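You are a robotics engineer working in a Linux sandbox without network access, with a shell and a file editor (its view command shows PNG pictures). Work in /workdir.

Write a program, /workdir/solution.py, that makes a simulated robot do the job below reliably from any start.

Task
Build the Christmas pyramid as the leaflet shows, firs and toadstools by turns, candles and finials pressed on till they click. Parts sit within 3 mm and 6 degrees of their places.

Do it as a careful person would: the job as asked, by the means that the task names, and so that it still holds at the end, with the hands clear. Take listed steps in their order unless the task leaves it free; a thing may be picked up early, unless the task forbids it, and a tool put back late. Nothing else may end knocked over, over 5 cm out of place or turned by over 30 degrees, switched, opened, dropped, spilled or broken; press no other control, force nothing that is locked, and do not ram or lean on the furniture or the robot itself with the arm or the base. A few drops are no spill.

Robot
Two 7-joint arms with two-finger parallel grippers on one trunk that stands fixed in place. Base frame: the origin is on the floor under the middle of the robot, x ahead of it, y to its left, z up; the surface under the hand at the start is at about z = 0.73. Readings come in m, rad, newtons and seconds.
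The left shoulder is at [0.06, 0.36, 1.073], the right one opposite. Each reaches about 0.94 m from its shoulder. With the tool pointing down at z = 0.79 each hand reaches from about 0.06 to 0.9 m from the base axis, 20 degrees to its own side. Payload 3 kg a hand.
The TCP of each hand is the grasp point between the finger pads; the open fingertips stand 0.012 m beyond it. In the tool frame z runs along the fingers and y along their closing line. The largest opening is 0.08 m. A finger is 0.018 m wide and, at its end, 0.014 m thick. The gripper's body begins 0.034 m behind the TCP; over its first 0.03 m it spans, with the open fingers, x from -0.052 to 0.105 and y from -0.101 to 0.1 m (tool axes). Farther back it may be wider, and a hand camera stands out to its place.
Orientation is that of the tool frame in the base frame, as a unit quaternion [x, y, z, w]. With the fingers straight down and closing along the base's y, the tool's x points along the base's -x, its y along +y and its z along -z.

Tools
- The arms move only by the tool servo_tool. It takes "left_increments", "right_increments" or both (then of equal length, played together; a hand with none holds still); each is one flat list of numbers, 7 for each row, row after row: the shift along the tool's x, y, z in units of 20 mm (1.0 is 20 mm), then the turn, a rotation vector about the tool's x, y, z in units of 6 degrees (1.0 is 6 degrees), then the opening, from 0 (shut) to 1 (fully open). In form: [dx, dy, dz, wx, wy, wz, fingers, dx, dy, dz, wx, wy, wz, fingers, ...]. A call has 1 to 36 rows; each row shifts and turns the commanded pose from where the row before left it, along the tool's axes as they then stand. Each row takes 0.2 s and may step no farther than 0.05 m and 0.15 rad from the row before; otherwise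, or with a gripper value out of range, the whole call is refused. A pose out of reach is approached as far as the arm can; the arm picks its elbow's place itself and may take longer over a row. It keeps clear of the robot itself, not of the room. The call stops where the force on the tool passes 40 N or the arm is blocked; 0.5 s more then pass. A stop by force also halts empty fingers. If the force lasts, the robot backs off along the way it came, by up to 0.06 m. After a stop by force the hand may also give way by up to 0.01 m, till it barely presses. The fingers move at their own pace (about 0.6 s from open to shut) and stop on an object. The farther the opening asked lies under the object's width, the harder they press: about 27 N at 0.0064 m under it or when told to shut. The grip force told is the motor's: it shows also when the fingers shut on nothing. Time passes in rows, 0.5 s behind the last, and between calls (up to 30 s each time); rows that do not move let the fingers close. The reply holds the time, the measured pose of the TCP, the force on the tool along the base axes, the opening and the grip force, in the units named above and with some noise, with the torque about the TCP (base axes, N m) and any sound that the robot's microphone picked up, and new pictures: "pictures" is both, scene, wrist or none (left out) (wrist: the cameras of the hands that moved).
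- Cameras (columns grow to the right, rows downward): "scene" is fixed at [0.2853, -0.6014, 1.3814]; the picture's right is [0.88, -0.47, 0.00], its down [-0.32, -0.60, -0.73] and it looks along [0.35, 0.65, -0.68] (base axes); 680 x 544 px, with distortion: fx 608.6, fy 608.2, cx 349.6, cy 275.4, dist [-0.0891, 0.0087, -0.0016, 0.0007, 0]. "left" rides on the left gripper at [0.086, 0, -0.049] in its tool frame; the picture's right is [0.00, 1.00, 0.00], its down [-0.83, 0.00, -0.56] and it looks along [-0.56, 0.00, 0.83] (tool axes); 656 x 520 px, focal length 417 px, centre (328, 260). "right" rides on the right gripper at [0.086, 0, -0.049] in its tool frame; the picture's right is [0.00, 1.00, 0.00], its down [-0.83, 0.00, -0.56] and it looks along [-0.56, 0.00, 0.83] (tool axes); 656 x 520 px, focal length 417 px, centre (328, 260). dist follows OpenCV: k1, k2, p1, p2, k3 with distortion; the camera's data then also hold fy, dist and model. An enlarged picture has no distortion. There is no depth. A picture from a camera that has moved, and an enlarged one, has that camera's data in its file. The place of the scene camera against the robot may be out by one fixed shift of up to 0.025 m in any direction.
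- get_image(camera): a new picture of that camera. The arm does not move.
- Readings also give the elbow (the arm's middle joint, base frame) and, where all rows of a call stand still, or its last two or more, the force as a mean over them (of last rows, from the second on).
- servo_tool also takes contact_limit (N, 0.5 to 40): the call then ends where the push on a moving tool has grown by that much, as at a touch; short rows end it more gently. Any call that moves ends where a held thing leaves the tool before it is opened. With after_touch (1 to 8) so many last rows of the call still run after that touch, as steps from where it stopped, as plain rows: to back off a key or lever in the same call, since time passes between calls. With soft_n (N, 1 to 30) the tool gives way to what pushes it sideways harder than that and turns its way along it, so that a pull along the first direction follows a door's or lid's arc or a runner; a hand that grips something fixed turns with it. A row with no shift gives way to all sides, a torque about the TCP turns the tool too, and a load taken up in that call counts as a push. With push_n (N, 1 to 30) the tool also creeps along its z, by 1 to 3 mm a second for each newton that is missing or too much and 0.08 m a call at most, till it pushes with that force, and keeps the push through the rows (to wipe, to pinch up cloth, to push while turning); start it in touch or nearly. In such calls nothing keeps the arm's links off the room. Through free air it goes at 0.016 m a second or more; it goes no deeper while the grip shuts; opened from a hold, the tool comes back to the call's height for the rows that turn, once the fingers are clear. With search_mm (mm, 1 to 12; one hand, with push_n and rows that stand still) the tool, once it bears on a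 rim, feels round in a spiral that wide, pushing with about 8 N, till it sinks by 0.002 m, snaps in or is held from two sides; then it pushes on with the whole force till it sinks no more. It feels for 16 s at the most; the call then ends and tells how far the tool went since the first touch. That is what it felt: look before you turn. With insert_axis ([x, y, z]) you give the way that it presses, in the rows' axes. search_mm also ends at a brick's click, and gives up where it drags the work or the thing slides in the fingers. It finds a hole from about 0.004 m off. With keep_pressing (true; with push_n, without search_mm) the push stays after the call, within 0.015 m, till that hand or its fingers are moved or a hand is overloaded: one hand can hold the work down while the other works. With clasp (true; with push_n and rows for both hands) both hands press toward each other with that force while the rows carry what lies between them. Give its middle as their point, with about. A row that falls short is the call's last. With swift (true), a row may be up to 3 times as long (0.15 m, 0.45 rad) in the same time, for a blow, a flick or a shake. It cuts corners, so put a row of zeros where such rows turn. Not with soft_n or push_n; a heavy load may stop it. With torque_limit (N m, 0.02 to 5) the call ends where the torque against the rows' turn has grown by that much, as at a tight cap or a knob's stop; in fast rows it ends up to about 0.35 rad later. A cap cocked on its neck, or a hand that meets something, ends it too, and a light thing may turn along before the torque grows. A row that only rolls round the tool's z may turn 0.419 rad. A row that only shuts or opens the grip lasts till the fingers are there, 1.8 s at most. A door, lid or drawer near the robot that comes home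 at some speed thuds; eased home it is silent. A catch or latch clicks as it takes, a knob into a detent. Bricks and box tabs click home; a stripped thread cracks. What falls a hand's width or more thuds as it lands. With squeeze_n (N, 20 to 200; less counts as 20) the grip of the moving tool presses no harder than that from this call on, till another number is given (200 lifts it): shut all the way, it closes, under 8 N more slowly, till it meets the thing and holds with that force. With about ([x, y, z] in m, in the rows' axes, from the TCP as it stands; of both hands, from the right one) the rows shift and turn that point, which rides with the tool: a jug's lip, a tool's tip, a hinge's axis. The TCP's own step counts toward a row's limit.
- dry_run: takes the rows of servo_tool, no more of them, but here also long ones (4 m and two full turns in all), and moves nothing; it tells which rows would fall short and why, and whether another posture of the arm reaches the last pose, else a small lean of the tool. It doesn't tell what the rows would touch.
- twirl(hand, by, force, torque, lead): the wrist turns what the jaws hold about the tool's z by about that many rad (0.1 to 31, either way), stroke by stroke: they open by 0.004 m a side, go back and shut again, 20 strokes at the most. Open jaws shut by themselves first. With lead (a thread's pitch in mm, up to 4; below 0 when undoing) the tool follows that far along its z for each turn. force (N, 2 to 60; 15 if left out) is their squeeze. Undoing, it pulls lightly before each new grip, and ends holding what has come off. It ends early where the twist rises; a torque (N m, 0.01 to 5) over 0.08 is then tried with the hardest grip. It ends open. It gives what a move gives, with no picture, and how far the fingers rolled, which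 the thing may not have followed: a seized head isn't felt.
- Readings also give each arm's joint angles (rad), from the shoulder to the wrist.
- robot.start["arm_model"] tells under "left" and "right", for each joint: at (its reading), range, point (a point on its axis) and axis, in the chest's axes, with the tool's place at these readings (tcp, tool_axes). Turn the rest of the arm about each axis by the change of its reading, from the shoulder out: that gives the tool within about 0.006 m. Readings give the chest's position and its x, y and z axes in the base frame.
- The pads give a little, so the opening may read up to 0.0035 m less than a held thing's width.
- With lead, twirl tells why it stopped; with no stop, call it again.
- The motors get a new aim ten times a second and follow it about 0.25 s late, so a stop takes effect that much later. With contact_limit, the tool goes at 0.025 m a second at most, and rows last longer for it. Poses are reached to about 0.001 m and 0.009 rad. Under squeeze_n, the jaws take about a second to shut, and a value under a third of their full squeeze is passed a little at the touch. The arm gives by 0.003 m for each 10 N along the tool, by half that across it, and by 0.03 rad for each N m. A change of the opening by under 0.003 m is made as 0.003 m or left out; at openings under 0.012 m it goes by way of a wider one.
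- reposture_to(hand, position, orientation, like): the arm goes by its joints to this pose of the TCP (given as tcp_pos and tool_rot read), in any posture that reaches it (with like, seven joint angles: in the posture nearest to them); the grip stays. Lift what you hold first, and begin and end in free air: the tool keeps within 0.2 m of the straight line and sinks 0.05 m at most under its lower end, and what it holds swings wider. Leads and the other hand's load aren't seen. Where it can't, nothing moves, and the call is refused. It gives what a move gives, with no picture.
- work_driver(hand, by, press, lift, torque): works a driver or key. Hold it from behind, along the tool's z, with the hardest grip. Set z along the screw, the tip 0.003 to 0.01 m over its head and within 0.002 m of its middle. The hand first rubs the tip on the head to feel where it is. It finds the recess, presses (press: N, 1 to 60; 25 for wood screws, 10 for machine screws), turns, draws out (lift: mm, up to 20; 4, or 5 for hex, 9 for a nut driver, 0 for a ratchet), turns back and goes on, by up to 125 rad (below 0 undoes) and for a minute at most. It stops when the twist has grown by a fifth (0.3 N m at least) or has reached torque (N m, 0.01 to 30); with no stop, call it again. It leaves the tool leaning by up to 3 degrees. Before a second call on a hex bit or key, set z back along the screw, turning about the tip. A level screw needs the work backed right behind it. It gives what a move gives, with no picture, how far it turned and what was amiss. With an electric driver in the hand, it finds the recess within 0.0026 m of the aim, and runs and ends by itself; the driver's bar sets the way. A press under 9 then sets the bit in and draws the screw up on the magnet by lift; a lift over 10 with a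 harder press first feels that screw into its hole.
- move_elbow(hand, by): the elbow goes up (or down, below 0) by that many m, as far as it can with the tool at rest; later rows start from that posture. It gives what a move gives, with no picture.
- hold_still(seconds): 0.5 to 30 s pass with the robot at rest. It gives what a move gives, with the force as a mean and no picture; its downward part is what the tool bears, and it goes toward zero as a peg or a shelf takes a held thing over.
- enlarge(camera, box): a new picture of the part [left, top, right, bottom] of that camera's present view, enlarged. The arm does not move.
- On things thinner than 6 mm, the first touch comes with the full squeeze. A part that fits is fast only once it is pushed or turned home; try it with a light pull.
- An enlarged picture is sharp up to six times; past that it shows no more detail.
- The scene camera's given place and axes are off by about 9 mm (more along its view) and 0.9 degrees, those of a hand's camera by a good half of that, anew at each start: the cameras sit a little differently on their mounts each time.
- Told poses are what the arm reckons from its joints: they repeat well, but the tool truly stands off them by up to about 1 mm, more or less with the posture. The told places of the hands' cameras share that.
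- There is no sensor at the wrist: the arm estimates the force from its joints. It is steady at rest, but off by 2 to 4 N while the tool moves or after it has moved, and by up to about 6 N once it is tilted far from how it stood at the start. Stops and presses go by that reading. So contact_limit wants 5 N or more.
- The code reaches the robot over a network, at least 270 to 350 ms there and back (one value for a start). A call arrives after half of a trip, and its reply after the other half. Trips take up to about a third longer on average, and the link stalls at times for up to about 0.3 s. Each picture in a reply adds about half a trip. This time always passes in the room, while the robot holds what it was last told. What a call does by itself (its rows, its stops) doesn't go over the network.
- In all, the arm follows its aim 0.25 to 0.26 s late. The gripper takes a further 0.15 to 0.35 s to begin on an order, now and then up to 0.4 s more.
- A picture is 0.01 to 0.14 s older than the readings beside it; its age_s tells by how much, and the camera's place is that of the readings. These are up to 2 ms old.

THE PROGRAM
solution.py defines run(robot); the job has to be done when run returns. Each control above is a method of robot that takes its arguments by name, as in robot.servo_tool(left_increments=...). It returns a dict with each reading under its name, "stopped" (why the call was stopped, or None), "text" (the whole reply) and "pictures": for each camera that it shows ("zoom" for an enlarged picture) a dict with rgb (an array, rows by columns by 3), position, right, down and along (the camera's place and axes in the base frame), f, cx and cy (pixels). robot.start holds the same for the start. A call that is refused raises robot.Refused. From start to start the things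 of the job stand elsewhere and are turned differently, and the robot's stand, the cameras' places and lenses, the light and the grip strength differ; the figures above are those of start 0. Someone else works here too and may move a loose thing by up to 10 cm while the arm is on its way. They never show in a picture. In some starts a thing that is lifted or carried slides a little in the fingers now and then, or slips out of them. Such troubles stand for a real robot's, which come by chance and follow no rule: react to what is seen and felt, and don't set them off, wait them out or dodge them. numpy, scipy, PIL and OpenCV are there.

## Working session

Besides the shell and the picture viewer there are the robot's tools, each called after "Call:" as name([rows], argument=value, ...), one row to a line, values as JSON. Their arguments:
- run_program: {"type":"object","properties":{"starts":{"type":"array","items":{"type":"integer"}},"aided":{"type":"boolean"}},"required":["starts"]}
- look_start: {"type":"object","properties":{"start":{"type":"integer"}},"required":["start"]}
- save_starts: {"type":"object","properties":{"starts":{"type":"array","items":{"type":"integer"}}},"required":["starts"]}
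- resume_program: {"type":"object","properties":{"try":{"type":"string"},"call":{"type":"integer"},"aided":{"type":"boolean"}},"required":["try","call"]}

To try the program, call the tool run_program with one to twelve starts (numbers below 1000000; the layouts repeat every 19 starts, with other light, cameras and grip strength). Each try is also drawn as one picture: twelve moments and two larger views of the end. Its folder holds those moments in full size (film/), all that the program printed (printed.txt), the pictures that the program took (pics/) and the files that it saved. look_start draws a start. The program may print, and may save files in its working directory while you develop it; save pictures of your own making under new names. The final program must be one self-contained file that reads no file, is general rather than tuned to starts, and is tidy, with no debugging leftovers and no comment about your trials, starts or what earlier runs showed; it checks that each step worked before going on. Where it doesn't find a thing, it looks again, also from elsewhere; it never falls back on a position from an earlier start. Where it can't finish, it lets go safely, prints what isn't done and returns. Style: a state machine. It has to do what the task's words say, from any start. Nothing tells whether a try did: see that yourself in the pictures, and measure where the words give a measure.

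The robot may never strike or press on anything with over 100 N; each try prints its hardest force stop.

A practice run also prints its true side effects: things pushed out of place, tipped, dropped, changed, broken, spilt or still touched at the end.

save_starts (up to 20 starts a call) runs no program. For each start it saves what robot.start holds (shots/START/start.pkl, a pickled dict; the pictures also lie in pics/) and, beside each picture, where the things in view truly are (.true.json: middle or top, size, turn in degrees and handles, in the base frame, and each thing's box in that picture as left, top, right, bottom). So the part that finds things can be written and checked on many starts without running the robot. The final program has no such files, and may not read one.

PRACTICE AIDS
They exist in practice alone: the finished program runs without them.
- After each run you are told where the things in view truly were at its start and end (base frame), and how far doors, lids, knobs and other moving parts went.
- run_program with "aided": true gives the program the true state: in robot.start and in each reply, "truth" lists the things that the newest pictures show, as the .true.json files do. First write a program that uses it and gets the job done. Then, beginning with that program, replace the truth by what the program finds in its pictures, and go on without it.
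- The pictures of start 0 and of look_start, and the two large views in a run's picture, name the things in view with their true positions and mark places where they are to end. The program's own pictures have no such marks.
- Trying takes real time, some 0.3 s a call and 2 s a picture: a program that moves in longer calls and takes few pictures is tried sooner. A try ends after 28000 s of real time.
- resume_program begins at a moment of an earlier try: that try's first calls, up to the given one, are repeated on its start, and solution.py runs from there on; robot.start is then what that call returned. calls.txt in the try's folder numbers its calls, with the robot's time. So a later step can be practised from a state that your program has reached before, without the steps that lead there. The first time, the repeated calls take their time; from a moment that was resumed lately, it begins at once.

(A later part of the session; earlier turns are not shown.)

```bash
cd /workdir && cat src/b_parts.py src/c_fit.py
```

```text
# ------------------------------------------------------------------ the parts, in mm

FOOT_TOP, SOCKET_CIRCLE, SOCKET_FLOOR, CUP_CIRCLE, CUP_FLOOR = 24, 72, 25, 76, 26
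DISC_TOP, SEAT_CIRCLE, VANE_SEAT, ROD_TOP = 28, 35, 161.5, 178
SHOULDER, PILLAR_TOP, BEAM_HEIGHT = 123, 147, 12
QUARTERS = [heading(math.pi / 4 + k * math.pi / 2) for k in range(4)]


def foot_shape():
    shape = Shape().lathe([(0, 0), (95, 0, BROWN), (96, 15), (92.7, 24), (0, 24)], faint=(2,))
    shape.lathe([(8, 24), (8, 44), (5.2, 44), (3.2, 41.5), (3.2, 24), (0, 24)])
    for side in (-1, 1):
        shape.lathe([(12, 24), (12, 38), (6.4, 38), (5.3, 36.8), (5.3, 24), (0, 24)],
                    (side * SOCKET_CIRCLE, 0), faint=(3,))
    for way in QUARTERS:
        shape.lathe([(14, 24), (16, 26), (10.5, 26), (10.5, 39), (8.7, 39), (7.3, 37), (7.3, 26), (0, 26)],
                    way * CUP_CIRCLE, faint=(2, 5))
    return shape


def turntable_shape():
    shape = Shape().lathe([(0, 0), (1.7, 0), (3, 1.5), (3, 22), (53, 22), (54, 23, WOOD), (54, 28), (8, 28),
                           (8, 100), (5, 106, PLAIN), (3, 106), (3, 176.5), (0.7, 178), (0, 178)])
    for way in QUARTERS:
        shape.lathe([(13.5, 28), (13.5, 34), (11.6, 34), (10.4, 32.8), (10.4, 28)], way * SEAT_CIRCLE, faint=(3,))
    return shape


def beam_shape():
    shape = Shape().prism([(-86, -13), (86, -13), (86, 13), (-86, 13)], 0, 12, BROWN)
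    for x, r in ((-SOCKET_CIRCLE, 5.25), (0, 4.35), (SOCKET_CIRCLE, 5.25)):
        shape.lathe([(r + 1, 12), (r, 12), (r, 0)], (x, 0))
    return shape


def vane_shape():
    shape = Shape().lathe([(0, 0), (14, 0), (14, 24), (10, 24, RED), (10, 44), (5, 49), (0, 49)])
    for k in range(8):
        frame = spin(k * math.pi / 4) @ pose(UP * 14.2 * MM, turn((25 * DEG, 0, 0)))
        shape.prism([(12, -4.1), (80, -19), (84.2, 0), (80, 19), (12, 4.1)], -0.6, 1, WOOD, frame)
    return shape


def leaflet_shape():
    """The leaning sheet. It is known by its lower end and by the table in front of that."""
    frame = pose(rot=turn((0, 30.5 * DEG, 0)) @ np.array([[0, 0, -1], [-1, 0, 0], [0, 1, 0]]))
    shape = Shape().prism([(-210, 0), (210, 0), (210, 297), (-210, 297)], -1, 0, PLAIN, frame)
    sheet = np.mgrid[-200:201:20, 10:60:16, :1].reshape(3, -1).T * MM
    shape.add_skin(apply(frame, sheet), frame[:3, 2], WHITE)
    shape.add_skin(np.mgrid[-30:-9:20, -200:201:20, :1].reshape(3, -1).T * MM, UP, TABLE)
    return shape


def ring_profile(bore, base=0):
    return [(0, base), (11.8, base, WOOD), (11.8, base + 14), (bore + 0.8, base + 14), (bore, base + 13.2), (bore, base)]


def stack(*rows, at=(0, 0)):
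    """Balls along an upright line; each row gives a radius and the first and last height of its middles."""
    return [(at[0], at[1], z, r) for r, z0, z1 in rows for z in np.linspace(z0, z1, 1 + math.ceil((z1 - z0) / r))]


def disc(radius, z, r):
    """Balls that fill a level disc."""
    rings = np.arange(radius - r, 0, -2 * r)
    return [(*(way[:2] * ring), z, r) for ring in rings for way in Shape.ring(ring, 1.5 * r)]


class Kind:
    """A kind of part: its looks, the balls that stand for it in clearance checks, how it can lie and be held.

    rests are the tilts (degrees) at which it can rest, each with its lift (mm) off the ground.
    grips are heights on its axis with its width there, the best first. plug is how deep it goes in.
    period is the range of its headings that differ, and mark the colour by which it is first spotted.
    bore is that of the ring on a board in which it may stand; potted is its shape together with that ring.
    """

    def __init__(self, name, count, shape, mark, balls, rests, grips=(), plug=0, period=None, clicks=False, bore=0):
        self.name, self.count, self.shape, self.mark, self.clicks = name, count, shape, mark, clicks
        self.potted = copy.deepcopy(shape).lathe(ring_profile(bore, -rests[0][1]), faint=(4,)) if bore else None
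        self.skin = np.random.default_rng(0).permutation(shape.skin)
        self.heart = self.skin[self.skin[:, 6] == mark, :3].mean(0)
        self.balls = np.array(balls, float) * MM
        self.rests = [(tilt * DEG, lift * MM) for tilt, lift in rests]
        self.grips = [(height * MM, width * MM) for height, width in grips]
        self.plug = plug * MM
        self.period, self.turned = period and period * DEG, period != 180
        self.middle, self.size = shape.ball


FOOT = Kind("foot", 1, foot_shape(), BROWN,
            disc(97, 13, 12) + stack((9, 28, 36))
            + [ball for way in QUARTERS for ball in stack((13, 27, 29), at=way * CUP_CIRCLE)]
            + [ball for side in (-1, 1) for ball in stack((13, 28, 28), at=(side * SOCKET_CIRCLE, 0))],
            [(0, 0)], [(35, 16)], period=180)
TURNTABLE = Kind("turntable", 1, turntable_shape(), WOOD,
                 disc(55, 27.5, 6.5) + stack((3.5, 3, 20), (8.5, 34, 99), (3.5, 108, 175)),
                 [(0, 0), (23, 0), (108.8, 0)], [(154, 6), (88, 16), (64, 16)], plug=20, period=90)
FIR = Kind("fir", 2, Shape().lathe([(0, 0, WOOD), (9, 0), (10, 1), (10, 15, GREEN), (12.4, 15), (6.9, 28), (10.5, 28),
                                    (5, 40), (8, 40), (0.8, 56), (0, 56)]), GREEN,
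           stack((10.5, 8, 8), (12.5, 16, 16), (10.5, 29, 29), (8, 41, 41), (4, 52, 52)),
           [(0, 0), (98.5, 0)], [(21, 24.8)], plug=6)
TOADSTOOL = Kind("toadstool", 2, Shape().lathe([(0, 0, WHITE), (9, 0), (10, 1), (10, 9), (7, 24, RED), (13.4, 24),
                                                (13.4, 30), (10.5, 38), (3.7, 43), (0, 43)], faint=(3, 6, 7)), RED,
                 stack((10.5, 8, 8), (13.7, 27, 30)), [(0, 0), (82, 0)], [(27, 26.8)], plug=6)
PILLAR = Kind("pillar", 2, Shape().lathe([(0, 0, WOOD), (3.5, 0), (5, 1.5), (5, 13), (9.5, 13), (9.5, 27), (7.5, 30),
                                          (9.8, 35), (7.5, 40), (9, 53), (9.3, 68), (9, 83), (7.5, 96), (9.8, 101),
                                          (7.5, 106), (9.5, 109), (9.5, 123), (5, 123), (5, 145), (3, 147), (0, 147)]),
              WOOD, stack((5.5, 5, 5), (10.5, 18, 117), (5.5, 128, 143)),
              [(0, 1), (90, 0)], [(117, 19), (68, 18.6)], plug=13, bore=5.8)
CANDLE = Kind("candle", 4, Shape().lathe([(0, 0, RED), (5.8, 0), (7, 1.5), (7, 62), (1.5, 70), (0, 70)]), RED,
              stack((7.5, 6, 62), (3, 71, 71)), [(0, 0), (90, 0)], [(53, 14), (38, 14)], plug=13, clicks=True, bore=7.8)
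BEAM = Kind("beam", 1, beam_shape(), BROWN,
            [(x, y, z, 4) for x in np.linspace(-82.5, 82.5, 30) for y in (-9.5, 0, 9.5) for z in (3.7, 8.3)],
            [(0, 8), (0, 0)], [(6, 26)], plug=54, period=180)
FINIAL = Kind("finial", 2, Shape().lathe([(0, 12), (5, 12), (5, 1.3), (6.3, 0, RED), (9.5, 0), (9.5, 13), (8, 19),
                                          (2.5, 23), (0, 23)], faint=(1, 2)), RED,
              stack((10, 7, 13)), [(0, 0), (90, 0), (104, 0)], [(13.5, 19), (15.5, 19)], plug=12, clicks=True)
VANE = Kind("vane wheel", 1, vane_shape(), RED,
            stack((15, 10, 12), (10.5, 30, 40)) + disc(54, 14, 6) + disc(86, 14, 9)[:70],
            [(0, 10), (0, 0)], [(36, 20)], plug=17, period=45)
RING = Kind("ring", 6, Shape().lathe(ring_profile(7.8)[:3] + [(0, 14)]), WOOD,
            [(*way[:2] * 9, 11, 3) for way in Shape.ring(9, 3.5)], [(0, 0)])
LEAFLET = Kind("leaflet", 1, leaflet_shape(), WHITE,
               [(0.508 * s + 13, y, 0.862 * s - 8, 20) for s in np.linspace(8, 292, 15)
                for y in np.linspace(-204, 204, 20)],
               [(0, 5.5)], period=80)

# For each kind, the part that holds it and the points of that part at which it sits.
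PLACES = {TURNTABLE: (FOOT, [UP * FOOT_TOP]),
          FIR: (TURNTABLE, [way * SEAT_CIRCLE + UP * DISC_TOP for way in QUARTERS]),
          TOADSTOOL: (TURNTABLE, [way * SEAT_CIRCLE + UP * DISC_TOP for way in QUARTERS]),
          PILLAR: (FOOT, [(side * SOCKET_CIRCLE, 0, SOCKET_FLOOR) for side in (-1, 1)]),
          CANDLE: (FOOT, [way * CUP_CIRCLE + UP * CUP_FLOOR for way in QUARTERS]),
          BEAM: (FOOT, [UP * (SOCKET_FLOOR + SHOULDER)]),
          FINIAL: (PILLAR, [UP * (SHOULDER + BEAM_HEIGHT)]),
          VANE: (TURNTABLE, [UP * VANE_SEAT])}


# ------------------------------------------------------------------ seeing

LENS = pose((0.086, 0.0, -0.0491), unit([[0, 1, 0], [-0.82696, 0, -0.56228], [-0.56228, 0, 0.82696]]).T)
TABLE_HUE = np.array([-0.055, -0.195])
HUES = {RED: ((0.85, 0.05), (1.6, -0.05), 0.2), GREEN: ((-0.38, -0.22), (-0.72, -0.55), 0.12),
        WOOD: ((0.29, -0.16), (0.43, -0.42), 0.055), BROWN: ((0.31, 0.01), (0.52, -0.26), 0.05),
        WHITE: ((0.13, 0.09), (0.17, 0.05), 0.05), BOARD: ((0.01, 0.31), (0.05, 0.25), 0.055),
        TABLE: ((-0.01, -0.01), (0.0, 0.01), 0.05)}
OPPONENT = np.array([[1, 1, 1], [3, -3, 0], [1.5, 1.5, -3]], np.float32) / 3


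class View:
    """A picture of a hand's camera. mount is how the camera really sits against its told place."""

    def __init__(self, picture, opening, mount=np.eye(4), cast=None, bias=np.zeros(3)):
        self.picture, self.rgb, self.opening = picture, np.asarray(picture["rgb"]), opening
        axes = np.column_stack([picture["right"], picture["down"], picture["along"]])
        self.told = pose(picture["position"] + bias, Rotation.from_matrix(axes).as_matrix())
        self.tool = self.told @ inverse(LENS)
        self.pose = self.told @ mount
        self.f = picture["f"]
        self.centre = np.array([picture["cx"], picture["cy"]]) - 0.5
        self.size = np.array(self.rgb.shape[1::-1])
        self.image = cv2.GaussianBlur(self.rgb.astype(np.float32) @ OPPONENT.T, (0, 0), 0.8)
        self.maps, self.shadows = {}, {}
        self.fingers = Body(finger_shape(round(opening / MM)), self.tool)
        self.screens = [self.fingers]
        logs = np.log(cv2.GaussianBlur(self.rgb.astype(np.float32), (0, 0), 1) + 4)
        self.hues = logs[..., ::2] - logs[..., 1:2]
        self.cast = self.table_hue() if cast is None else cast

    def table_hue(self):
        """The hue of the green table top in this camera and light: the logs of red and of blue over green."""
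        hues, hue = self.hues[::4, ::4].reshape(-1, 2), TABLE_HUE
        for spread in (0.08, 0.06, 0.05, 0.04, 0.03, 0.03):
            hue = np.average(hues, 0, np.exp(-0.5 * (norm(hues - hue) / spread) ** 2) + 1e-9)
        return hue

    def colours(self):
        """For each pixel, how likely each of the colours is."""
        hues, odds = self.hues - self.cast.astype(np.float32), np.full(self.hues.shape[:2] + (8,), 0.08, np.float32)
        for colour, (a, b, spread) in HUES.items():
            off, way = hues - np.float32(a), np.float32(b) - np.float32(a)
            off -= np.clip(off @ way / (way @ way), 0, 1)[..., None] * way
            odds[..., colour] = np.exp(-0.5 * (off[..., 0] ** 2 + off[..., 1] ** 2) / spread ** 2)
        return odds / odds.sum(2, keepdims=True)

    def uncovered(self, bodies):
        """1 for the pixels in which neither the hand nor any of the bodies show, else 0."""
        mask = np.ones(self.rgb.shape[:2], np.uint8)
        for body in [*self.screens, *bodies]:
            key = body.shape, body.pose.tobytes(), self.pose.tobytes()
            if key not in self.shadows:
                pieces = [apply(body.pose, piece) for piece in body.shape.pieces]
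                pieces = [points[(points - self.eye) @ self.pose[:3, 2] > 0.01] for points in pieces]
                self.shadows[key] = [cv2.convexHull(np.round(self.project(points)).astype(np.int32))
                                     for points in pieces if len(points) > 2]
            for hull in self.shadows[key]:
                cv2.fillConvexPoly(mask, hull, 0)
        return cv2.erode(mask, np.ones((3, 3), np.uint8))

    def lookup(self, image, points, *channels):
        """The image's values where the points show; 0 for those outside of it."""
        pixels = self.project(points)
        x, y = np.moveaxis(np.clip(pixels + 0.5, 0, self.size - 1).astype(np.int32), -1, 0)
        return image[(y, x, *channels)] * self.inside(pixels, 0)

    @property
    def eye(self):
        return self.pose[:3, 3]

    def project(self, points):
        d = (points - self.eye) @ self.pose[:3, :3]
        return self.f * d[..., :2] / np.maximum(d[..., 2:], 1e-3) + self.centre

    def inside(self, pixels, border=3):
        return np.all((pixels > border) & (pixels < self.size - 1 - border), axis=-1)

    def rays(self, pixels):
        d = (np.asarray(pixels, float) - self.centre) / self.f
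        return np.concatenate([d, np.ones_like(d[..., :1])], -1) @ self.pose[:3, :3].T

    def on_level(self, pixels, z):
        d = self.rays(pixels)
        return self.eye + d * (z - self.eye[2]) / np.minimum(d[..., 2:], -1e-3)

    @staticmethod
    def read(image, pixels):
        flat = pixels.reshape(-1, 2).astype(np.float32)
        padded = np.vstack([flat, np.zeros((-len(flat) % 256 or 256, 2), np.float32)]).reshape(-1, 256, 2)
        out = cv2.remap(image, padded, None, cv2.INTER_LINEAR, borderMode=cv2.BORDER_REPLICATE)
        return out.reshape(-1, *image.shape[2:])[:len(flat)].reshape(pixels.shape[:-1] + image.shape[2:])

    def grain(self, blur):
        """Direction and strength of the edges at every pixel, as a doubled angle."""
        if blur not in self.maps:
            level = cv2.blur(self.image[..., 0], (5, 5))[..., None] + 20
            gx = cv2.Sobel(self.image, cv2.CV_32F, 1, 0, scale=1 / 8) / level
            gy = cv2.Sobel(self.image, cv2.CV_32F, 0, 1, scale=1 / 8) / level
            xx, yy, xy = (gx * gx).sum(2), (gy * gy).sum(2), (gx * gy).sum(2)
            doubled = np.dstack([xx - yy, 2 * xy]) / (xx + yy + 0.035 ** 2)[..., None]
            self.maps[blur] = cv2.GaussianBlur(doubled, (0, 0), blur)
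        return self.maps[blur]

    def profiles(self, pixels, normals, reach):
        """Along each normal: the places of the edges and how much each is worth."""
        steps = np.arange(-reach - 2, reach + 3, dtype=float)
        line = pixels[:, None] + normals[:, None] * steps[:, None]
        side = normals[:, None, ::-1] * (1, -1)
        values = sum(self.read(self.image, line + side * k) for k in (-1.5, 0, 1.5)) / 3
        slope = norm(values[:, 2:] - values[:, :-2]) / 2
        left, mid, right = slope[:, :-2], slope[:, 1:-1], slope[:, 2:]
        strength = mid / (values[:, 2:-2, 0] + 20)
        worth = ((mid > left) & (mid >= right)) * strength ** 2 / (strength ** 2 + 0.025 ** 2)
        worth *= 0.5 + 0.5 * np.minimum(1, strength / 0.12)
        return steps[2:-2] + np.clip((right - left) / np.maximum(4 * mid - 2 * left - 2 * right, 1e-6), -1, 1), worth


class Body:
    """A shape at a pose."""

    def __init__(self, shape, at):
        self.shape, self.pose = shape, np.array(at, float)

    def hides(self, points, eye):
        back = inverse(self.pose)
        points, eye = apply(back, points), apply(back, eye)
        middle, radius = self.shape.ball
        d = eye - points
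        share = np.clip(np.sum((middle - points) * d, 1) / np.sum(d * d, 1), 0, 1)
        near = norm(points + d * share[:, None] - middle) < radius
        hidden = np.zeros(len(points), bool)
        if near.any():
            hidden[near] = self.shape.hides(points[near], eye)
        return hidden


def unhidden(points, eye, bodies):
    seen = np.ones(len(points), bool)
    for body in bodies:
        if seen.any():
            seen[seen] = ~body.hides(points[seen], eye)
    return seen


def visible_edges(body, view, others, most=400):
    """The body's edge points that the view shows: in its own frame, with their normals in the picture."""
    local, tangents, outs, rims = body.shape.edges(apply(inverse(body.pose), view.eye))
    points = apply(body.pose, local)
    pixels = view.project(points)
    keep = np.flatnonzero(view.inside(pixels))
    keep = keep[::max(1, len(keep) // (2 * most))]
    lifted = points[keep] + outs[keep] @ body.pose[:3, :3].T * 0.15 * MM
    screens = [body] + [b for b in others if b is not body] + view.screens * (not body.shape.see_through)
    keep = keep[unhidden(lifted, view.eye, screens)]
    along = view.project(points[keep] + tangents[keep] @ body.pose[:3, :3].T * 0.1 * MM) - pixels[keep]
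    length = np.cumsum(norm(along) / 0.1 * 0.8)
    if len(keep):
        pick = np.diff(np.r_[-1, length // max(2.5, length[-1] / most)]) > 0
        keep, along = keep[pick], along[pick]
    return local[keep], unit(along[:, ::-1] * (1, -1)), rims[keep]


def edge_scores(body, views, poses, others=(), blur=1.5):
    """How well the pictures' edges agree with each of the poses, which lie near the body's."""
    total, count = np.zeros(len(poses)), 0
    for view in views:
        local, n, _ = visible_edges(body, view, others, most=150)
        if len(local):
            pixels = view.project(local @ np.swapaxes(poses[:, :3, :3], 1, 2) + poses[:, None, :3, 3])
            doubled = np.column_stack([n[:, 0] ** 2 - n[:, 1] ** 2, 2 * n[:, 0] * n[:, 1]])
            total += np.sum(np.sum(view.read(view.grain(blur), pixels) * doubled, 2) * view.inside(pixels, 0), 1)
            count += len(local)
    return total / max(count, 1)


class Play:
    """How far a pose may be off: shifts (mm) and turns (degrees) along a frame's axes, about its origin."""

    def __init__(self, frame, shifts, turns):
        self.pivot = frame[:3, 3].copy()
        self.basis = np.zeros((6, 6))
        self.basis[:3, :3] = frame[:3, :3] * np.multiply(shifts, MM)
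        self.basis[3:, 3:] = frame[:3, :3] * np.multiply(turns, DEG)

    def motion(self, amounts):
        twist = self.basis @ amounts
        rot = turn(twist[3:])
        return pose(self.pivot - rot @ self.pivot + twist[:3], rot)

    def effect(self, points, gradients):
        return np.hstack([gradients, np.cross(points - self.pivot, gradients)]) @ self.basis


class Fit:
    """Moves bodies and views, each within its play, till the bodies' edges lie on those in the pictures.

    plays pairs a list of bodies or views that move as one with their Play. A play of views with
    local set acts in each camera's own frame: that is the camera's seat on its mount.
    """

    def __init__(self, pairs, plays, others=(), reach=4 * MM, local=None):
        self.pairs, self.plays, self.local = pairs, plays, local
        self.amounts = np.zeros((len(plays), 6))
        self.first = {item: item.pose for items, _ in plays for item in items}
        self.others = list(dict.fromkeys(list(others) + [body for body, _ in pairs]))
        self.support, self.counts = {}, {}
        for share in (1, 0.35, 0):
            self.descend([self.observe(body, view, reach * share) for body, view in pairs])

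    def observe(self, body, view, reach):
        local, normals, _ = visible_edges(body, view, self.others)
        points = apply(body.pose, local)
        self.counts[body, view], self.support[body, view] = len(local), 0.0
        if len(local) < 4:
            return None
        pixels = view.project(points)
        width = int(np.clip(reach * view.f / np.median(norm(points - view.eye)), 4, 40))
        return (body, view, local, normals, pixels, width) + view.profiles(pixels, normals, width)

    def descend(self, found):
        for share in (1, 0.7, 0.5, 0.35, 0.25, 0.18):
            matrix, vector = np.eye(self.amounts.size), -self.amounts.ravel()
            for body, view, local, normals, first, width, places, worth in filter(None, found):
                points = apply(body.pose, local)
                pixels = view.project(points)
                miss = places - np.sum((pixels - first) * normals, 1)[:, None]
                spread = max(0.9, width * share / 2)
                odds = worth * np.exp(-0.5 * (miss / spread) ** 2)
                mass = odds.sum(1)
                weight = mass / (mass + 0.15)
                self.support[body, view] = float(np.mean(np.max((np.abs(miss) < 1.3) * worth, 1) > 0.15))
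                depth = (points - view.eye) @ view.pose[:3, 2]
                lean = -np.sum(normals * (pixels - view.centre), 1)
                gradients = np.column_stack([normals * view.f, lean]) / depth[:, None] @ view.pose[:3, :3].T
                rows = np.hstack([self.effect(k, body, view, points, gradients) for k in range(len(self.plays))])
                weight *= min(1.0, 60 / len(local)) / (0.3 + 0.2 * spread) ** 2
                matrix += rows.T @ (rows * weight[:, None])
                vector += rows.T @ (weight * np.sum(odds * miss, 1) / (mass + 1e-9))
            self.covariance = np.linalg.inv(matrix)
            self.amounts += (self.covariance @ vector).reshape(-1, 6)
            self.place()

    def effect(self, k, body, view, points, gradients):
        items, play = self.plays[k]
        if (body in items) == (view in items):
            return np.zeros((len(points), 6))
        if body in items:
            return play.effect(points, gradients)
        if play is self.local:
            return -play.effect(apply(inverse(view.pose), points), gradients @ view.pose[:3, :3])
        return -play.effect(points, gradients)

    def place(self):
        for item, first in self.first.items():
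            item.pose = first
        for (items, play), amounts in zip(self.plays, self.amounts):
            motion = play.motion(amounts)
            for item in items:
                item.pose = item.pose @ motion if play is self.local else motion @ item.pose

    def quality(self, *bodies):
        """The share of the bodies' edge points that have an edge of a picture on them."""
        keys = [key for key in self.counts if key[0] in bodies]
        return sum(self.support[k] * self.counts[k] for k in keys) / (sum(self.counts[k] for k in keys) + 6)


@functools.lru_cache(maxsize=None)
def finger_shape(opening):
    """The fingers in the tool's frame, with the edges of their pads that the hand's camera sees."""
    shape, front = Shape(), (1, 0, 0)
    for side in (-1, 1):
        def at(y):
            return side * (opening / 2 + y)

        shape.line((8.75, at(1), -6), (8.75, at(8), -6), front, -UP)
        shape.line((-8.75, at(1), -5.9), (-8.75, at(7.5), -5.9), (-1, 0, 0), -UP)
        shape.line((8.75, at(8.54), -5), (8.75, at(8.54), 7), front, front)
        shape.line((8.75, at(13.4), -5), (8.75, at(13.3), 7), front, (0, side, 0))
        shape.line((7, at(2), 10.28), (7, at(12), 10.28), front, UP)
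        for outline in ([(0, -6), (13.8, -6), (13.8, 10), (0, 10)], [(14, -34), (28, -34), (15, -6), (7, -6)]):
            shape.prism([(at(y), z) for y, z in outline][::side], -8.75, 8.75,
                        frame=pose(rot=np.eye(3)[[2, 0, 1]]), edged=False)
    return shape


def seat(views, mount):
    for view in views:
        view.pose = view.told @ mount
    return mount


def seat_by_fingers(views):
    """Finds roughly how one camera sits on its mount, from the dark pads and bright backs of the fingers."""
    pairs = [(Body(view.fingers.shape.bare(), view.tool), view) for view in views]
    steps, scores, results = np.mgrid[-12:13, -12:13, -24:25:2].reshape(3, -1).T * MM, 0, []
    seat(views, np.eye(4))
    for pad, view in pairs:
        poses = shifted(np.tile(pad.pose, (len(steps), 1, 1)), -steps @ view.told[:3, :3].T)
        scores += edge_scores(pad, [view], poses, blur=2)
        light = np.log(view.image[..., 0] + 8)
        for side in (-1, 1):
            probes = [(8.75, side * (view.opening / 2 / MM + y), z, 0) for y in (4, 7.3, 9.8, 12.2) for z in (-4.5, 1, 7)]
            values = view.read(light, view.project(carried(poses, np.array(probes) * MM)[..., :3]))
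            scores += 0.375 * np.clip(values[:, 6:].min(1) - values[:, :6].max(1), 0, 0.4)
    for step in steps[np.argsort(-scores)[:3]]:
        seat(views, pose(step))
        sliding = Play(np.eye(4), 5, 0.3)
        fit = Fit(pairs, [(views, sliding)], local=sliding, reach=1.5 * MM)
        results.append((fit.quality(*dict(pairs)), inverse(views[0].told) @ views[0].pose))
    seat(views, max(results, key=lambda result: result[0])[1])


def seat_by_foot(views, foot):
    """Finds exactly how the camera sits, from the fingers and the foot; gives that and how well they fit."""
    pads = {view: Body(view.fingers.shape.bare(), view.tool) for view in views}
    rough, grasp_point, results = inverse(views[0].told) @ views[0].pose, inverse(LENS)[:3, 3], []
    for lean in [np.zeros(3)] + [0.9 * DEG * heading(k * math.pi / 3) for k in range(6)]:
        first = seat(views, pose(grasp_point, turn(lean)) @ pose(-grasp_point) @ rough)
        for view, pad in pads.items():
            pad.pose = view.tool
        trial, seating = Body(foot.shape, levelled(foot.pose)), Play(np.eye(4), 4, 0.6)
        plays = [(views, seating), ([trial], Play(trial.pose, (6, 6, 1), (0.05, 0.05, 4)))]
        plays += [([view, pad], Play(view.tool, 0.5, 0.06)) for view, pad in pads.items()]
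        fit = Fit([(body, view) for view in views for body in (pads[view], trial)], plays, local=seating, reach=6 * MM)
        quality = min(fit.quality(trial), np.mean([fit.quality(pad) for pad in pads.values()]) + 0.05)
        results.append((quality, first @ seating.motion(fit.amounts[0]), trial.pose))
        if quality > 0.82:
            break
    quality, mount, foot.pose = max(results, key=lambda result: result[0])
    return seat(views, mount), quality
```

```bash
cd /workdir && cat src/f_plan.py src/g_hand.py
```

```text
# ------------------------------------------------------------------ planning

FINGER_ROOM, LETTING_GO, TRAVEL_GAP = 6 * MM, 4 * MM, 16 * MM
BEAM_ROLL = 30 * DEG  # a beam that leans on something is taken by two opposite edges


class Grasp:
    """The tool's pose in a part's frame, and the part's width between the pads. Only firm ones serve for building."""

    def __init__(self, tool, width, cost=0.0, firm=True):
        self.tool, self.width, self.cost, self.firm = tool, width, cost, firm


@functools.lru_cache(maxsize=None)
def grasps(kind):
    """All the ways to hold a kind, but for the turn about its axis."""
    found = []

    def add(point, rot, *details):
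        found.append(Grasp(pose(np.multiply(point, MM) - rot[:, 2] * 3 * MM, rot), *details))

    leans = [(0, False)] + list(itertools.product(np.arange(15, 140, 15) * DEG, (False, True)))
    for (rank, (height, width)), (lean, camera_up) in itertools.product(enumerate(kind.grips), leans):
        rot, cost, height = tool_frame(0, lean, camera_up), 0.4 * rank + 0.5 * lean ** 2, height / MM
        if kind is FOOT:
            for k in range(12 * (lean < 40 * DEG)):
                add(UP * (height + 4 * math.sin(lean)), tool_frame(k * 15 * DEG, lean, camera_up), width, cost)
        elif kind is BEAM:
            for along in (-60, -45, -30, 0, 30) * int(lean < 50 * DEG):
                over = UP * (5 + 4 * math.sin(lean))
                add(over + (along, 0, height), rot, width, cost)
                for rolled in (turn((-BEAM_ROLL, 0, 0)), turn((BEAM_ROLL, 0, 0))):
                    add(rolled @ over + (along, 0, height), rolled @ rot, width + 2.3 * MM, cost + 2, False)
        else:
            add((0, 0, height), rot, width, cost)
            for out in (3, 5.5) * int(lean > 20 * DEG and kind is not VANE):
                add((-out, 0, height), rot, width, cost + 0.1 * out)
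    if kind is FINIAL:
        for out in (0, 3, 5.5):
            add((-out, 0, 11.5), np.array([[0, 0, 1.0], [1, 0, 0], [0, 1, 0]]), 23 * MM, 2, False)
    return [grasp for grasp in found if hand_gap(grasp.tool[None], grasp.width + 2 * FINGER_ROOM, kind.balls) > -0.5 * MM]


@functools.lru_cache(maxsize=None)
def cages(kind):
    """The ways to reach over a lying part with the open fingers, their tips just under its top."""
    width = kind.grips[-1][1]
    rots = [tool_frame(0, lean * DEG, camera_up) for lean in (75, 90, 105) for camera_up in (False, True)]
    return [Grasp(pose(kind.middle - rot[:, 2] * (width / 2 - depth * MM + 12 * MM), rot), width, (8 - depth) / 3)
            for rot in rots for depth in (8, 6.5, 5, 3.5)]


class Way:
    """How a hand holds a part at one place: the tool's pose, and its posture when it hovers over that by rise."""

    def __init__(self, hand, grasp, tool, room, rise, joints, cost):
        self.hand, self.grasp, self.tool, self.rise, self.joints, self.cost = hand, grasp, tool, rise, joints, cost
        self.opening = grasp.width + 2 * room


class Goal:
    """A pose to bring a part to: a slot of the pyramid, or else a free spot, on which it comes to lie at rest."""

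    def __init__(self, at, slot=None, cost=0.0, rest=None):
        self.pose, self.slot, self.cost, self.rest = at, slot, cost, at if rest is None else rest


class Carry:
    """A thing, how it is picked up, and how it is set down at a goal.

    With twist the turntable is turned by that angle instead, and with shove the thing is pushed by that step.
    """

    def __init__(self, thing, pick, goal, place, later=0.0, twist=0.0, shove=None):
        self.thing, self.pick, self.goal, self.place, self.twist, self.shove = thing, pick, goal, place, twist, shove
        self.cost = pick.cost + place.cost + goal.cost + later + thing.failures[pick.hand, pick.grasp]


def cheapest(options):
    return min(filter(None, options), key=lambda option: option.cost, default=None)


class Planner:
    """Works out how the hands can take things and get about in the scene."""

    def __init__(self, scene, hands):
        self.scene, self.hands = scene, hands

    def hand_room(self, tools, opening, balls):
        """The least gap between the hand at each pose and the ground or the balls."""
        return np.minimum(self.scene.ground.gap(carried(tools, hand_corners(opening))), hand_gap(tools, opening, balls))

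    def room(self, sets, balls):
        return np.minimum(self.scene.ground.gap(sets), ball_gap(sets, balls))

    def ways(self, hand, thing, at, room, before):
        """The best way for each grasp of the thing at that pose, with that room beside each pad.

        before gives the grasps to try, each with the posture from which the arm comes.
        """
        kind, balls, chain, choice = thing.kind, self.scene.balls(thing), hand.chain, list(before)
        if norm(at[:3, 3] - chain.points[0]) > 1.03 or not choice:
            return {}
        spins = np.array([0, math.pi])
        if kind.turned:
            tilt = angle_between(UP, at[:3, 2])
            at = pose(at[:3, 3], turn(UP * math.atan2(at[1, 2], at[0, 2])) @ turn((0, tilt, 0)))
            spins = np.arange(0, 360, 15 if tilt < 0.5 else 5) * DEG
        which = np.repeat(np.arange(len(choice)), len(spins))
        widths, costs = np.array([(grasp.width, grasp.cost) for grasp in choice])[which].T
        tools = at @ spun(np.resize(spins, len(which)), np.array([grasp.tool for grasp in choice])[which])
        keep = np.flatnonzero((tools[:, 2, 2] < 0.05) & (np.abs(tools[:, 2, 1]) < (0.8 if kind is BEAM else 0.4)))
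        own = carried(at, kind.balls)
        rises = np.maximum(np.max(own[:, 2] + own[:, 3]) + 35 * MM - tools[:, 2, 3], max(kind.plug + 25 * MM, 50 * MM))
        gaps = np.full(len(tools), 0.1)
        for share in (0, 0.25, 0.5, 0.75, 1):
            for width in np.unique(widths[keep]):
                same = keep[widths[keep] == width]
                raised = shifted(tools[same], np.outer(rises[same] * share, UP))
                gaps[same] = np.minimum(gaps[same], self.hand_room(raised, width + 2 * room, balls) - 4 * MM * share)
            keep = keep[gaps[keep] > 0]
        if not len(keep):
            return {}
        low, reached = chain.solve(tools[keep])
        keep, low = keep[reached], low[reached]
        if not len(keep):
            return {}
        high, reached = chain.solve(shifted(tools[keep], np.outer(rises[keep], UP)), low)
        reached &= np.minimum(self.room(chain.links(low), balls), self.room(chain.links(high), balls)) > 5 * MM
        total = (costs[keep] / 2 + np.maximum(chain.strain(low)[0], chain.strain(high)[0])
                 + 2 * np.maximum(1 - gaps[keep] / (7 * MM), 0) ** 2 + 3 * tools[keep, 2, 1] ** 2
                 + 0.06 * norm(high - np.array(list(before.values()))[which[keep]]))
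        for width in np.unique(widths[keep]):
            tight = self.scene.ground.gap(carried(tools[keep], hand_corners(width + 2 * room + 5 * MM))) < -1 * MM
            bumped = sum(hand_gap(tools[keep], width + 2 * room, bump) < 0 for bump in thing.bumps)
            total += (widths[keep] == width) * (1.5 * tight + 2 * bumped)
        return {choice[which[k]]: Way(hand, choice[which[k]], tools[k], room, rises[k], high[i], total[i])
                for i in np.argsort(-total) for k in [keep[i]] if reached[i]}

    def picks(self, hand, thing, at=None, choice=None):
        """The ways to pick the thing up, with less room beside the pads where there is no other. Held, it has one."""
        if hand.load is thing and at is None:
            grasp = Grasp(inverse(hand.grasp), hand.opening, firm=hand.trust > 0)
            return {grasp: Way(hand, grasp, hand.tool, 0, 0, hand.joints, 0)}
        if at is None and any(other.load for other in self.hands):
            return {}
        at, before = thing.pose if at is None else at, dict.fromkeys(choice or grasps(thing.kind), hand.joints)
        ways = {}
        for penalty, room in enumerate((FINGER_ROOM, FINGER_ROOM / 2, FINGER_ROOM / 4)):
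            if all(way.cost > penalty + 0.5 or not grasp.firm for grasp, way in ways.items()):
                for grasp, way in self.ways(hand, thing, at, room, before).items():
                    way.cost += penalty
                    ways[grasp] = cheapest([way, ways.get(grasp)])
        return ways

    def places(self, hand, thing, goal, picks):
        loose = [other.balls for other in self.scene.others(thing) if not other.slot and other.kind is not FOOT]
        if any(ball_gap(carried(goal.pose, thing.kind.balls)[None], balls) < -3 * MM for balls in loose):
            return {}
        before = {grasp: way.joints for grasp, way in picks.items() if grasp.firm or not goal.slot}
        return self.ways(hand, thing, goal.pose, LETTING_GO, before)

    def direct(self, picks, goals):
        """The best way to take one of the things to one of the goals in one grasp."""
        return cheapest(Carry(thing, ways[grasp], goal, place) for (hand, thing), ways in picks.items() for goal in goals
                        for grasp, place in self.places(hand, thing, goal, ways).items())

    def relay(self, thing, picks, goals):
        """The best way to set the thing down on a free spot from which one more grasp takes it to a goal."""
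        kind, found, ends = thing.kind, [], {hand: {} for hand in self.hands}
        for hand, goal in itertools.product(self.hands, goals):
            firm = {grasp: hand.joints for grasp in grasps(kind) if grasp.firm}
            for grasp, way in self.ways(hand, thing, goal.pose, LETTING_GO, firm).items():
                ends[hand][grasp] = cheapest([way, ends[hand].get(grasp)])
        rests, headings = [resting(kind, 0)] * (kind in (FIR, TOADSTOOL, CANDLE, FINIAL, VANE)), np.arange(8) * 45 * DEG
        if kind is not VANE:
            rests += list(spun(headings, resting(kind, kind.rests[-1 if kind is TURNTABLE else 1][0])))
        if kind is BEAM:
            rests += list(spun(headings, resting(kind, 0, roll=BEAM_ROLL)))
        for spot, rest in itertools.product(self.free_spots(thing), rests):
            rolls = kind in (CANDLE, PILLAR, FINIAL, BEAM) and rest[2, 2] < 0.9
            at = shifted(rest, spot)
            goal = Goal(at, None, norm(spot - thing.heart) + 2 * rolls, levelled(at, spot[2]) if kind is BEAM else at)
            firsts = [(picks[hand, thing][grasp], way) for hand in self.hands
                      for grasp, way in self.places(hand, thing, goal, picks[hand, thing]).items()]
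            seconds = [way.cost + ends[hand][grasp].cost for hand in self.hands if firsts and ends[hand]
                       for grasp, way in self.ways(hand, thing, goal.rest, FINGER_ROOM,
                                                   dict.fromkeys(ends[hand], hand.joints)).items()]
            found += [Carry(thing, pick, goal, place, min(seconds, default=20) - 1) for pick, place in firsts]
        return cheapest(found)

    def shoving(self, thing, goals):
        """The best way to push a lying thing clear of what it lies beside, between the open fingers; or None."""
        ground, balls, found = self.scene.ground, self.scene.balls(thing), []
        if thing.upright or not thing.kind.turned:
            return None
        ways = [way for hand in self.hands for room in (LETTING_GO, LETTING_GO / 2) for way in
                self.ways(hand, thing, thing.pose, room, dict.fromkeys(cages(thing.kind), hand.joints)).values()
                if abs(way.tool[2, 1]) < 0.1]
        for way in ways:
            way.cost += 3 * (1 + way.tool[2, 2]) + 0.4 * (way.opening < way.grasp.width + 1.5 * LETTING_GO)
        for step in np.outer((-22, -12, 12, 22), unit(np.cross(UP, thing.pose[:3, 2]))) * MM:
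            at, track = shifted(thing.pose, step), thing.heart + np.outer((0, 1, 1.6), step)
            inland = ground.read(ground.inland, track)
            if (np.ptp(ground.read(ground.points[..., 2], track)) > 0 or inland[-1] < min(20 * MM, inland[0])
                    or ball_gap(carried(at, thing.kind.balls)[None], balls) < 0):
                continue
            picks = {(hand, thing): self.picks(hand, thing, at) for hand in self.hands}
            after, strokes = self.direct(picks, goals), np.outer((0.3, 0.6, 1, 1.3), step)
            found += [Carry(thing, way, Goal(at), way, after.cost if after else 8, shove=step) for way in ways
                      if any(picks.values())
                      and self.hand_room(shifted(np.tile(way.tool, (4, 1, 1)), strokes), way.opening, balls).min() > 0]
        return cheapest(found)

    def twisting(self, angle):
        """How to turn the turntable by its rod, or None."""
        turntable, found = self.scene.placed(TURNTABLE)[0], []
        for hand in self.hands:
            for way in self.picks(hand, turntable, choice=grasps(TURNTABLE)[:1] + grasps(TURNTABLE)[1:3]).values():
                for twist in (angle, angle - math.copysign(2 * math.pi, angle)):
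                    joints, balls = way.joints, self.scene.balls(turntable)
                    for tool in twist_path(way.tool, turntable, twist):
                        joints, reached = hand.chain.solve(tool, joints)
                        if not reached or self.hand_room(tool[None], way.opening, balls) < 3 * MM:
                            break
                    else:
                        found.append(Carry(turntable, way, Goal(None, cost=0.1 * abs(twist)), way, twist=twist))
        return cheapest(found)

    def tamping(self, thing):
        """How to press on the top of a built part with shut fingers, or None."""
        top, taps = UP * thing.shape.corners[:, 2].max(), []
        for lean, camera_up in itertools.product((0, 15, 75, 90), (False, True)):
            rot = tool_frame(0, lean * DEG, camera_up)
            touching = (0, 0, 12) if lean < 45 else (-8.75 if camera_up else 8.75, 0, 3)
            taps.append(Grasp(pose(top - rot @ touching * MM, rot), 0, 1.5 * (lean % 90 > 0)))
        return cheapest(Carry(thing, way, Goal(thing.pose, thing.slot), way) for hand in self.hands
                        for way in self.ways(hand, thing, thing.pose, 0, dict.fromkeys(taps, hand.joints)).values())

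    def next_move(self, kind):
        """The carry that best brings a part of that kind on toward its place, or None."""
        def goals():
            return [Goal(slot.pose, slot) for slot in self.scene.slots(kind)]

        picks = {(hand, thing): self.picks(hand, thing) for hand in self.hands for thing in self.scene.loose(kind)}
        best, ends = self.direct(picks, goals()), goals()
        if kind in (FIR, TOADSTOOL) and (not best or best.cost > 2):
            for angle in np.array([1, -1, 2, -2, 3, -3, 4]) * 45 * DEG:
                self.scene.twist(angle)
                after, ends = self.direct(picks, goals()), ends + goals()
                self.scene.twist(-angle)
                if after and (not best or after.cost + (0.2 if best.twist else 1) < best.cost):
                    twist = self.twisting(angle)
                    if twist:
                        best, twist.cost = twist, after.cost
        if (not best or best.cost > 4) and not any(hand.load for hand in self.hands):
            best = cheapest([best] + [self.shoving(thing, ends) for thing in self.scene.loose(kind)])
        if not best or best.cost > 4.5:
            movable = [thing for thing in self.scene.loose(kind) if any(picks[hand, thing] for hand in self.hands)]
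            best = cheapest([best] + [self.relay(thing, picks, ends) for thing in movable[:2]])
        return best

    def foot_move(self):
        """How to bring the foot to a clear spot of the bare table in easy reach of both arms; None if it may stay."""
        ground, foot = self.scene.ground, self.scene.loose(FOOT)[0]
        spots = ground.spots(10 * MM, foot.pose[:3, 3], 0.2)
        spots = spots[(ground.flat(spots) > 0.104) & (ground.read(ground.inland, spots) > 0.112) & (spots[:, 2] == TABLE_TOP)]
        room = self.elbow_room(spots, foot) - 0.096
        spots, room = spots[room > 8 * MM], room[room > 8 * MM]
        left, right = (norm(spots[:, :2] - hand.chain.points[0, :2]) for hand in self.hands)
        spot = spots[np.argmin(0.4 * left + 0.6 * right + 1.5 * np.maximum(0.04 - room, 0))] if len(spots) else foot.pose[:3, 3]
        goal = Goal(pose(spot) @ spin(-10 * DEG))
        distance, angle = apart(foot.pose, matched(foot.pose, goal.pose, False))
        if distance > 15 * MM or angle > 20 * DEG or any(hand.load for hand in self.hands):
            return self.direct({(hand, foot): self.picks(hand, foot) for hand in self.hands}, [goal])
        return None

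    def elbow_room(self, spots, thing):
        """How far the spots are from all other things, seen from above."""
        balls = self.scene.balls(thing)
        return np.array([np.min(norm(balls[:, :2] - spot[:2]) - balls[:, 3], initial=1) for spot in spots])

    def free_spots(self, thing, count=4):
        """Level spots, apart from each other, with room for the thing and a hand."""
        ground, size, chosen = self.scene.ground, thing.kind.size, []
        spots = ground.spots(15 * MM)
        spots = spots[(ground.flat(spots) > size + 12 * MM) & (ground.read(ground.inland, spots) > size + 35 * MM)
                      & (spots[:, 0] < 0.9)]
        room = self.elbow_room(spots, thing) - size
        worth = (np.minimum(room, 0.08) + 0.6 * np.minimum(ground.read(ground.inland, spots), 0.1)
                 - 0.25 * norm(spots[:, :2] - (0.3, thing.heart[1] / 2)))
        for k in np.argsort(-worth):
            if room[k] > 20 * MM and len(chosen) < count and all(norm(spots[k] - spot) > 0.11 for spot in chosen):
                chosen.append(spots[k])
        return chosen

    def viewpoint(self, hand, point, bearing, tilt, distance):
        """A clear posture from which the camera looks at the point, as near as can be to the given view; or None."""
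        changes = sorted(itertools.product((0, 1, -1, 2, -2), (0, 1, 2, 3, 4.5), (0, 1, 2, 3)), key=lambda c: sum(map(abs, c)))
        rots = [tool_frame(bearing + a * 15 * DEG, tilt + b * 10 * DEG) for a, b, _ in changes]
        joints, reached = hand.chain.solve([pose(point - rot @ (LENS[:3, 2] * (distance + 0.04 * c) + LENS[:3, 3]), rot)
                                            for rot, (_, _, c) in zip(rots, changes)])
        reached &= self.clearances(hand, joints, self.obstacles(hand))[1] > 25 * MM
        return joints[np.argmax(reached)] if reached.any() else None

    def obstacles(self, hand):
        return np.vstack([self.scene.balls(hand.load)] + [other.balls() for other in self.hands if other is not hand])

    def clearances(self, hand, joints, balls):
        """For rows of joint angles: the tool's poses, and the least gap of the arm, the hand and its load."""
        tools = hand.chain.forward(joints)[0]
        gaps = np.minimum(self.hand_room(tools, hand.opening, balls), self.room(hand.chain.links(joints), balls))
        if hand.load:
            gaps = np.minimum(gaps, self.room(carried(tools @ hand.grasp, hand.load.kind.balls), balls))
        return tools, gaps

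    def passable(self, hand, a, b, balls, ends, end_gaps, widening):
        """Whether the arm can go straight from posture to posture. Near the route's ends, smaller gaps will do."""
        count = 3 + int(np.abs(b - a) @ (0.7, 0.7, 0.4, 0.5, 0.3, 0.3, 0.13) / 0.02)
        shares = np.linspace(0, 1, count)[:, None]
        points = hand.chain.forward(a + (b - a) * shares)[0][:, :3, 3]
        line = points[0] + (points[-1] - points[0]) * shares
        if points[:, 2].min() < line[:, 2].min() - 0.035 or norm(points - line).max() > 0.15:
            return False
        for part in np.array_split(np.arange(count), 1 + count // 10):
            gaps = self.clearances(hand, a + (b - a) * shares[part], balls)[1]
            eased = end_gaps - 2 * MM + widening * norm(points[part, None] - ends)
            if np.any(gaps < np.minimum(TRAVEL_GAP, eased.min(1))):
                return False
        return True

    def route(self, hand, goal, barred=(), widening=0.12):
        """The postures through which the arm gets to the goal posture, or None. None of barred may be the first."""
        balls, nodes = self.obstacles(hand), np.array([hand.joints, goal])
        tools, end_gaps = self.clearances(hand, nodes, balls)
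        end_gaps[1] = max(end_gaps[1], 2 * MM)
        seeds = [hand.joints + (goal - hand.joints) * share for share in (0, 1, 0.25, 0.5, 0.75)]
        middles = hand.chain.forward(seeds)[0]
        middles[2:, :3, 3] = [blend(*tools, share)[:3, 3] for share in (0.25, 0.5, 0.75)]
        lifts = [(0, 0, 0.04), (0, 0, 0.09), (0, 0, 0.15), (-0.03, 0, 0.22), (-0.12, 0, 0.12), (-0.12, 0, 0.28)]
        backs = [shifted(middles[:2] @ pose(-UP * back), UP * lift) for back, lift in ((0.04, 0.02), (0.08, 0.08))]
        nodes = np.vstack([nodes, hand.chain.solve(np.vstack([shifted(middles, lift) for lift in lifts] + backs),
                                                   seeds * len(lifts) + seeds[:2] * len(backs))[0]])
        points = hand.chain.forward(nodes)[0][:, :3, 3]
        costs = 0.5 + np.abs(nodes[:, None] - nodes).max(2) + 2 * norm(points[:, None] - points)
        costs[:, 2:][:, self.clearances(hand, nodes[2:], balls)[1] < min(TRAVEL_GAP, end_gaps.min() - 2 * MM)] = np.inf
        costs[0, [k for k, node in enumerate(nodes) if any(np.allclose(node, bar) for bar in barred)]] = np.inf
        open_edges = set()
        for _ in range(150):
            lengths, before = dijkstra(costs, indices=0, return_predecessors=True)
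            if np.isinf(lengths[1]):
                break
            path = [1]
            while path[0]:
                path.insert(0, before[path[0]])
            for edge in zip(path, path[1:]):
                if edge not in open_edges and not self.passable(hand, *nodes[list(edge)], balls, points[:2], end_gaps, widening):
                    costs[edge] = np.inf
                    break
                open_edges.add(edge)
            else:
                return nodes[path[1:]]
        return self.route(hand, goal, barred, 0.02) if widening > 0.02 else None


def twist_path(tool, turntable, angle):
    """The tool's poses as it turns the turntable."""
    axis = pose(turntable.pose[:3, 3])
    return axis @ spun(np.linspace(0, angle, 2 + int(abs(angle) / 0.3))[1:], inverse(axis) @ tool)


# ------------------------------------------------------------------ driving a hand

class Trouble(Exception):
    """A step did not work out; the message says what was seen or felt."""


class Hand:
    """One arm with its gripper and camera.

    load is the thing that it holds, and grasp its pose in the tool. trust tells after how many more
    troubles the load is set down to be taken afresh.
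    """

    def __init__(self, robot, name):
        self.robot, self.name = robot, name
        self.side = 1 if name == "left" else -1
        self.chain = Chain(robot.start, name)
        self.mount, self.cast, self.bias, self.offset = np.eye(4), None, np.zeros(3), np.zeros(3)
        self.load, self.grasp, self.width, self.trust, self.clicked = None, None, 0.0, 0, False
        self.read(robot.start)
        self.jaws = self.opening

    def read(self, reply, aim=None):
        """Takes in a reply. Poses are kept as the camera's data have them, which differ from the TCP's by offset."""
        key = self.name + "_"
        told = pose(reply[key + "tcp_pos"], Rotation.from_quat(reply[key + "tool_rot"]).as_matrix())
        self.joints, self.opening = np.array(reply[key + "joint angles"]), reply[key + "opening"]
        self.force, self.stopped = np.array(reply[key + "force"]), reply.get("stopped")
        self.clicked |= bool(re.search("heard:.*(snap|click)", reply["text"]))
        picture = (reply.get("pictures") or {}).get(self.name)
        self.view = picture and self.develop(picture, self.opening)
        lag = np.eye(4) if aim is None or self.stopped else inverse(shifted(told, self.offset)) @ aim
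        if self.view:
            self.offset = self.view.tool[:3, 3] - told[:3, 3]
        self.tool = shifted(told, self.offset)
        distance, angle = apart(np.eye(4), lag)
        self.aim = blend(self.tool, self.tool @ lag, 1 / max(1, distance / (2 * MM), angle / (0.7 * DEG)))

    @property
    def holding(self):
        return self.opening > 0.45 * self.width

    def look(self):
        """A picture with the hand at rest."""
        if not self.view:
            self.glide((self.aim, MM), picture=True)
        return self.view

    def glance(self):
        """A quick picture of what lies beyond the hand and its load."""
        view = self.develop(self.robot.get_image(camera=self.name)["pictures"][self.name], self.opening)
        if self.load:
            view.screens.append(Body(self.load.shape, view.tool @ self.grasp))
        return view

    def develop(self, picture, opening):
        return View(picture, opening, self.mount, self.cast, self.bias)

    def glide(self, *legs, picture=False, **options):
        """Moves the tool along straight legs, each given as its end and the length of its rows."""
        poses = [self.aim]
        for end, pace in legs:
            distance, angle = apart(poses[-1], end)
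            count = max(1, math.ceil(max(distance / pace, angle / min(0.12, pace * 10)) - 0.01))
            poses += [blend(poses[-1], end, (k + 1) / count) for k in range(count)]
        steps = [inverse(a) @ b for a, b in zip(poses, poses[1:])]
        rows = [[*(step[:3, 3] / 0.02), *(rotvec(step[:3, :3]) / (6 * DEG)), min(1.0, self.jaws / 0.08)] for step in steps]
        for first in range(0, len(rows), 36):
            last = min(first + 36, len(rows))
            options[self.name + "_increments"] = np.ravel(rows[first:last]).tolist()
            options["pictures"] = "wrist" if picture and last == len(rows) else "none"
            self.read(self.robot.servo_tool(**options), poses[last])
            if self.stopped:
                break

    def feel(self, push):
        """Feels round on a rim till the load sinks in, and then pushes it straight down with that force."""
        rows = {self.name + "_increments": [0] * 6 + [self.jaws / 0.08]}
        self.read(self.robot.servo_tool(**rows, push_n=push, search_mm=3, insert_axis=(-self.aim[2, :3]).tolist(),
                                        pictures="none"))

    def set_jaws(self, opening, picture=False):
        self.jaws = opening
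        self.glide((self.aim, MM), picture=picture)

    def swing(self, joints):
        """Moves straight from posture to posture."""
        tool = self.chain.forward(joints)[0][0]
        reply = self.robot.reposture_to(hand=self.name, position=tool[:3, 3].tolist(), like=joints.tolist(),
                                        orientation=Rotation.from_matrix(tool[:3, :3]).as_quat().tolist())
        self.read(reply, shifted(tool, self.offset))

    def balls(self):
        """Balls round the arm and the hand, for the other arm to keep clear of."""
        hand = np.array([(0, y, -0.07, 0.07) for y in (-0.07, 0, 0.07)] + [(0, 0, 0, 0.07), (0.08, 0, -0.06, 0.04)])
        return np.vstack([self.chain.links(self.joints)[0], carried(self.tool, hand)])
```

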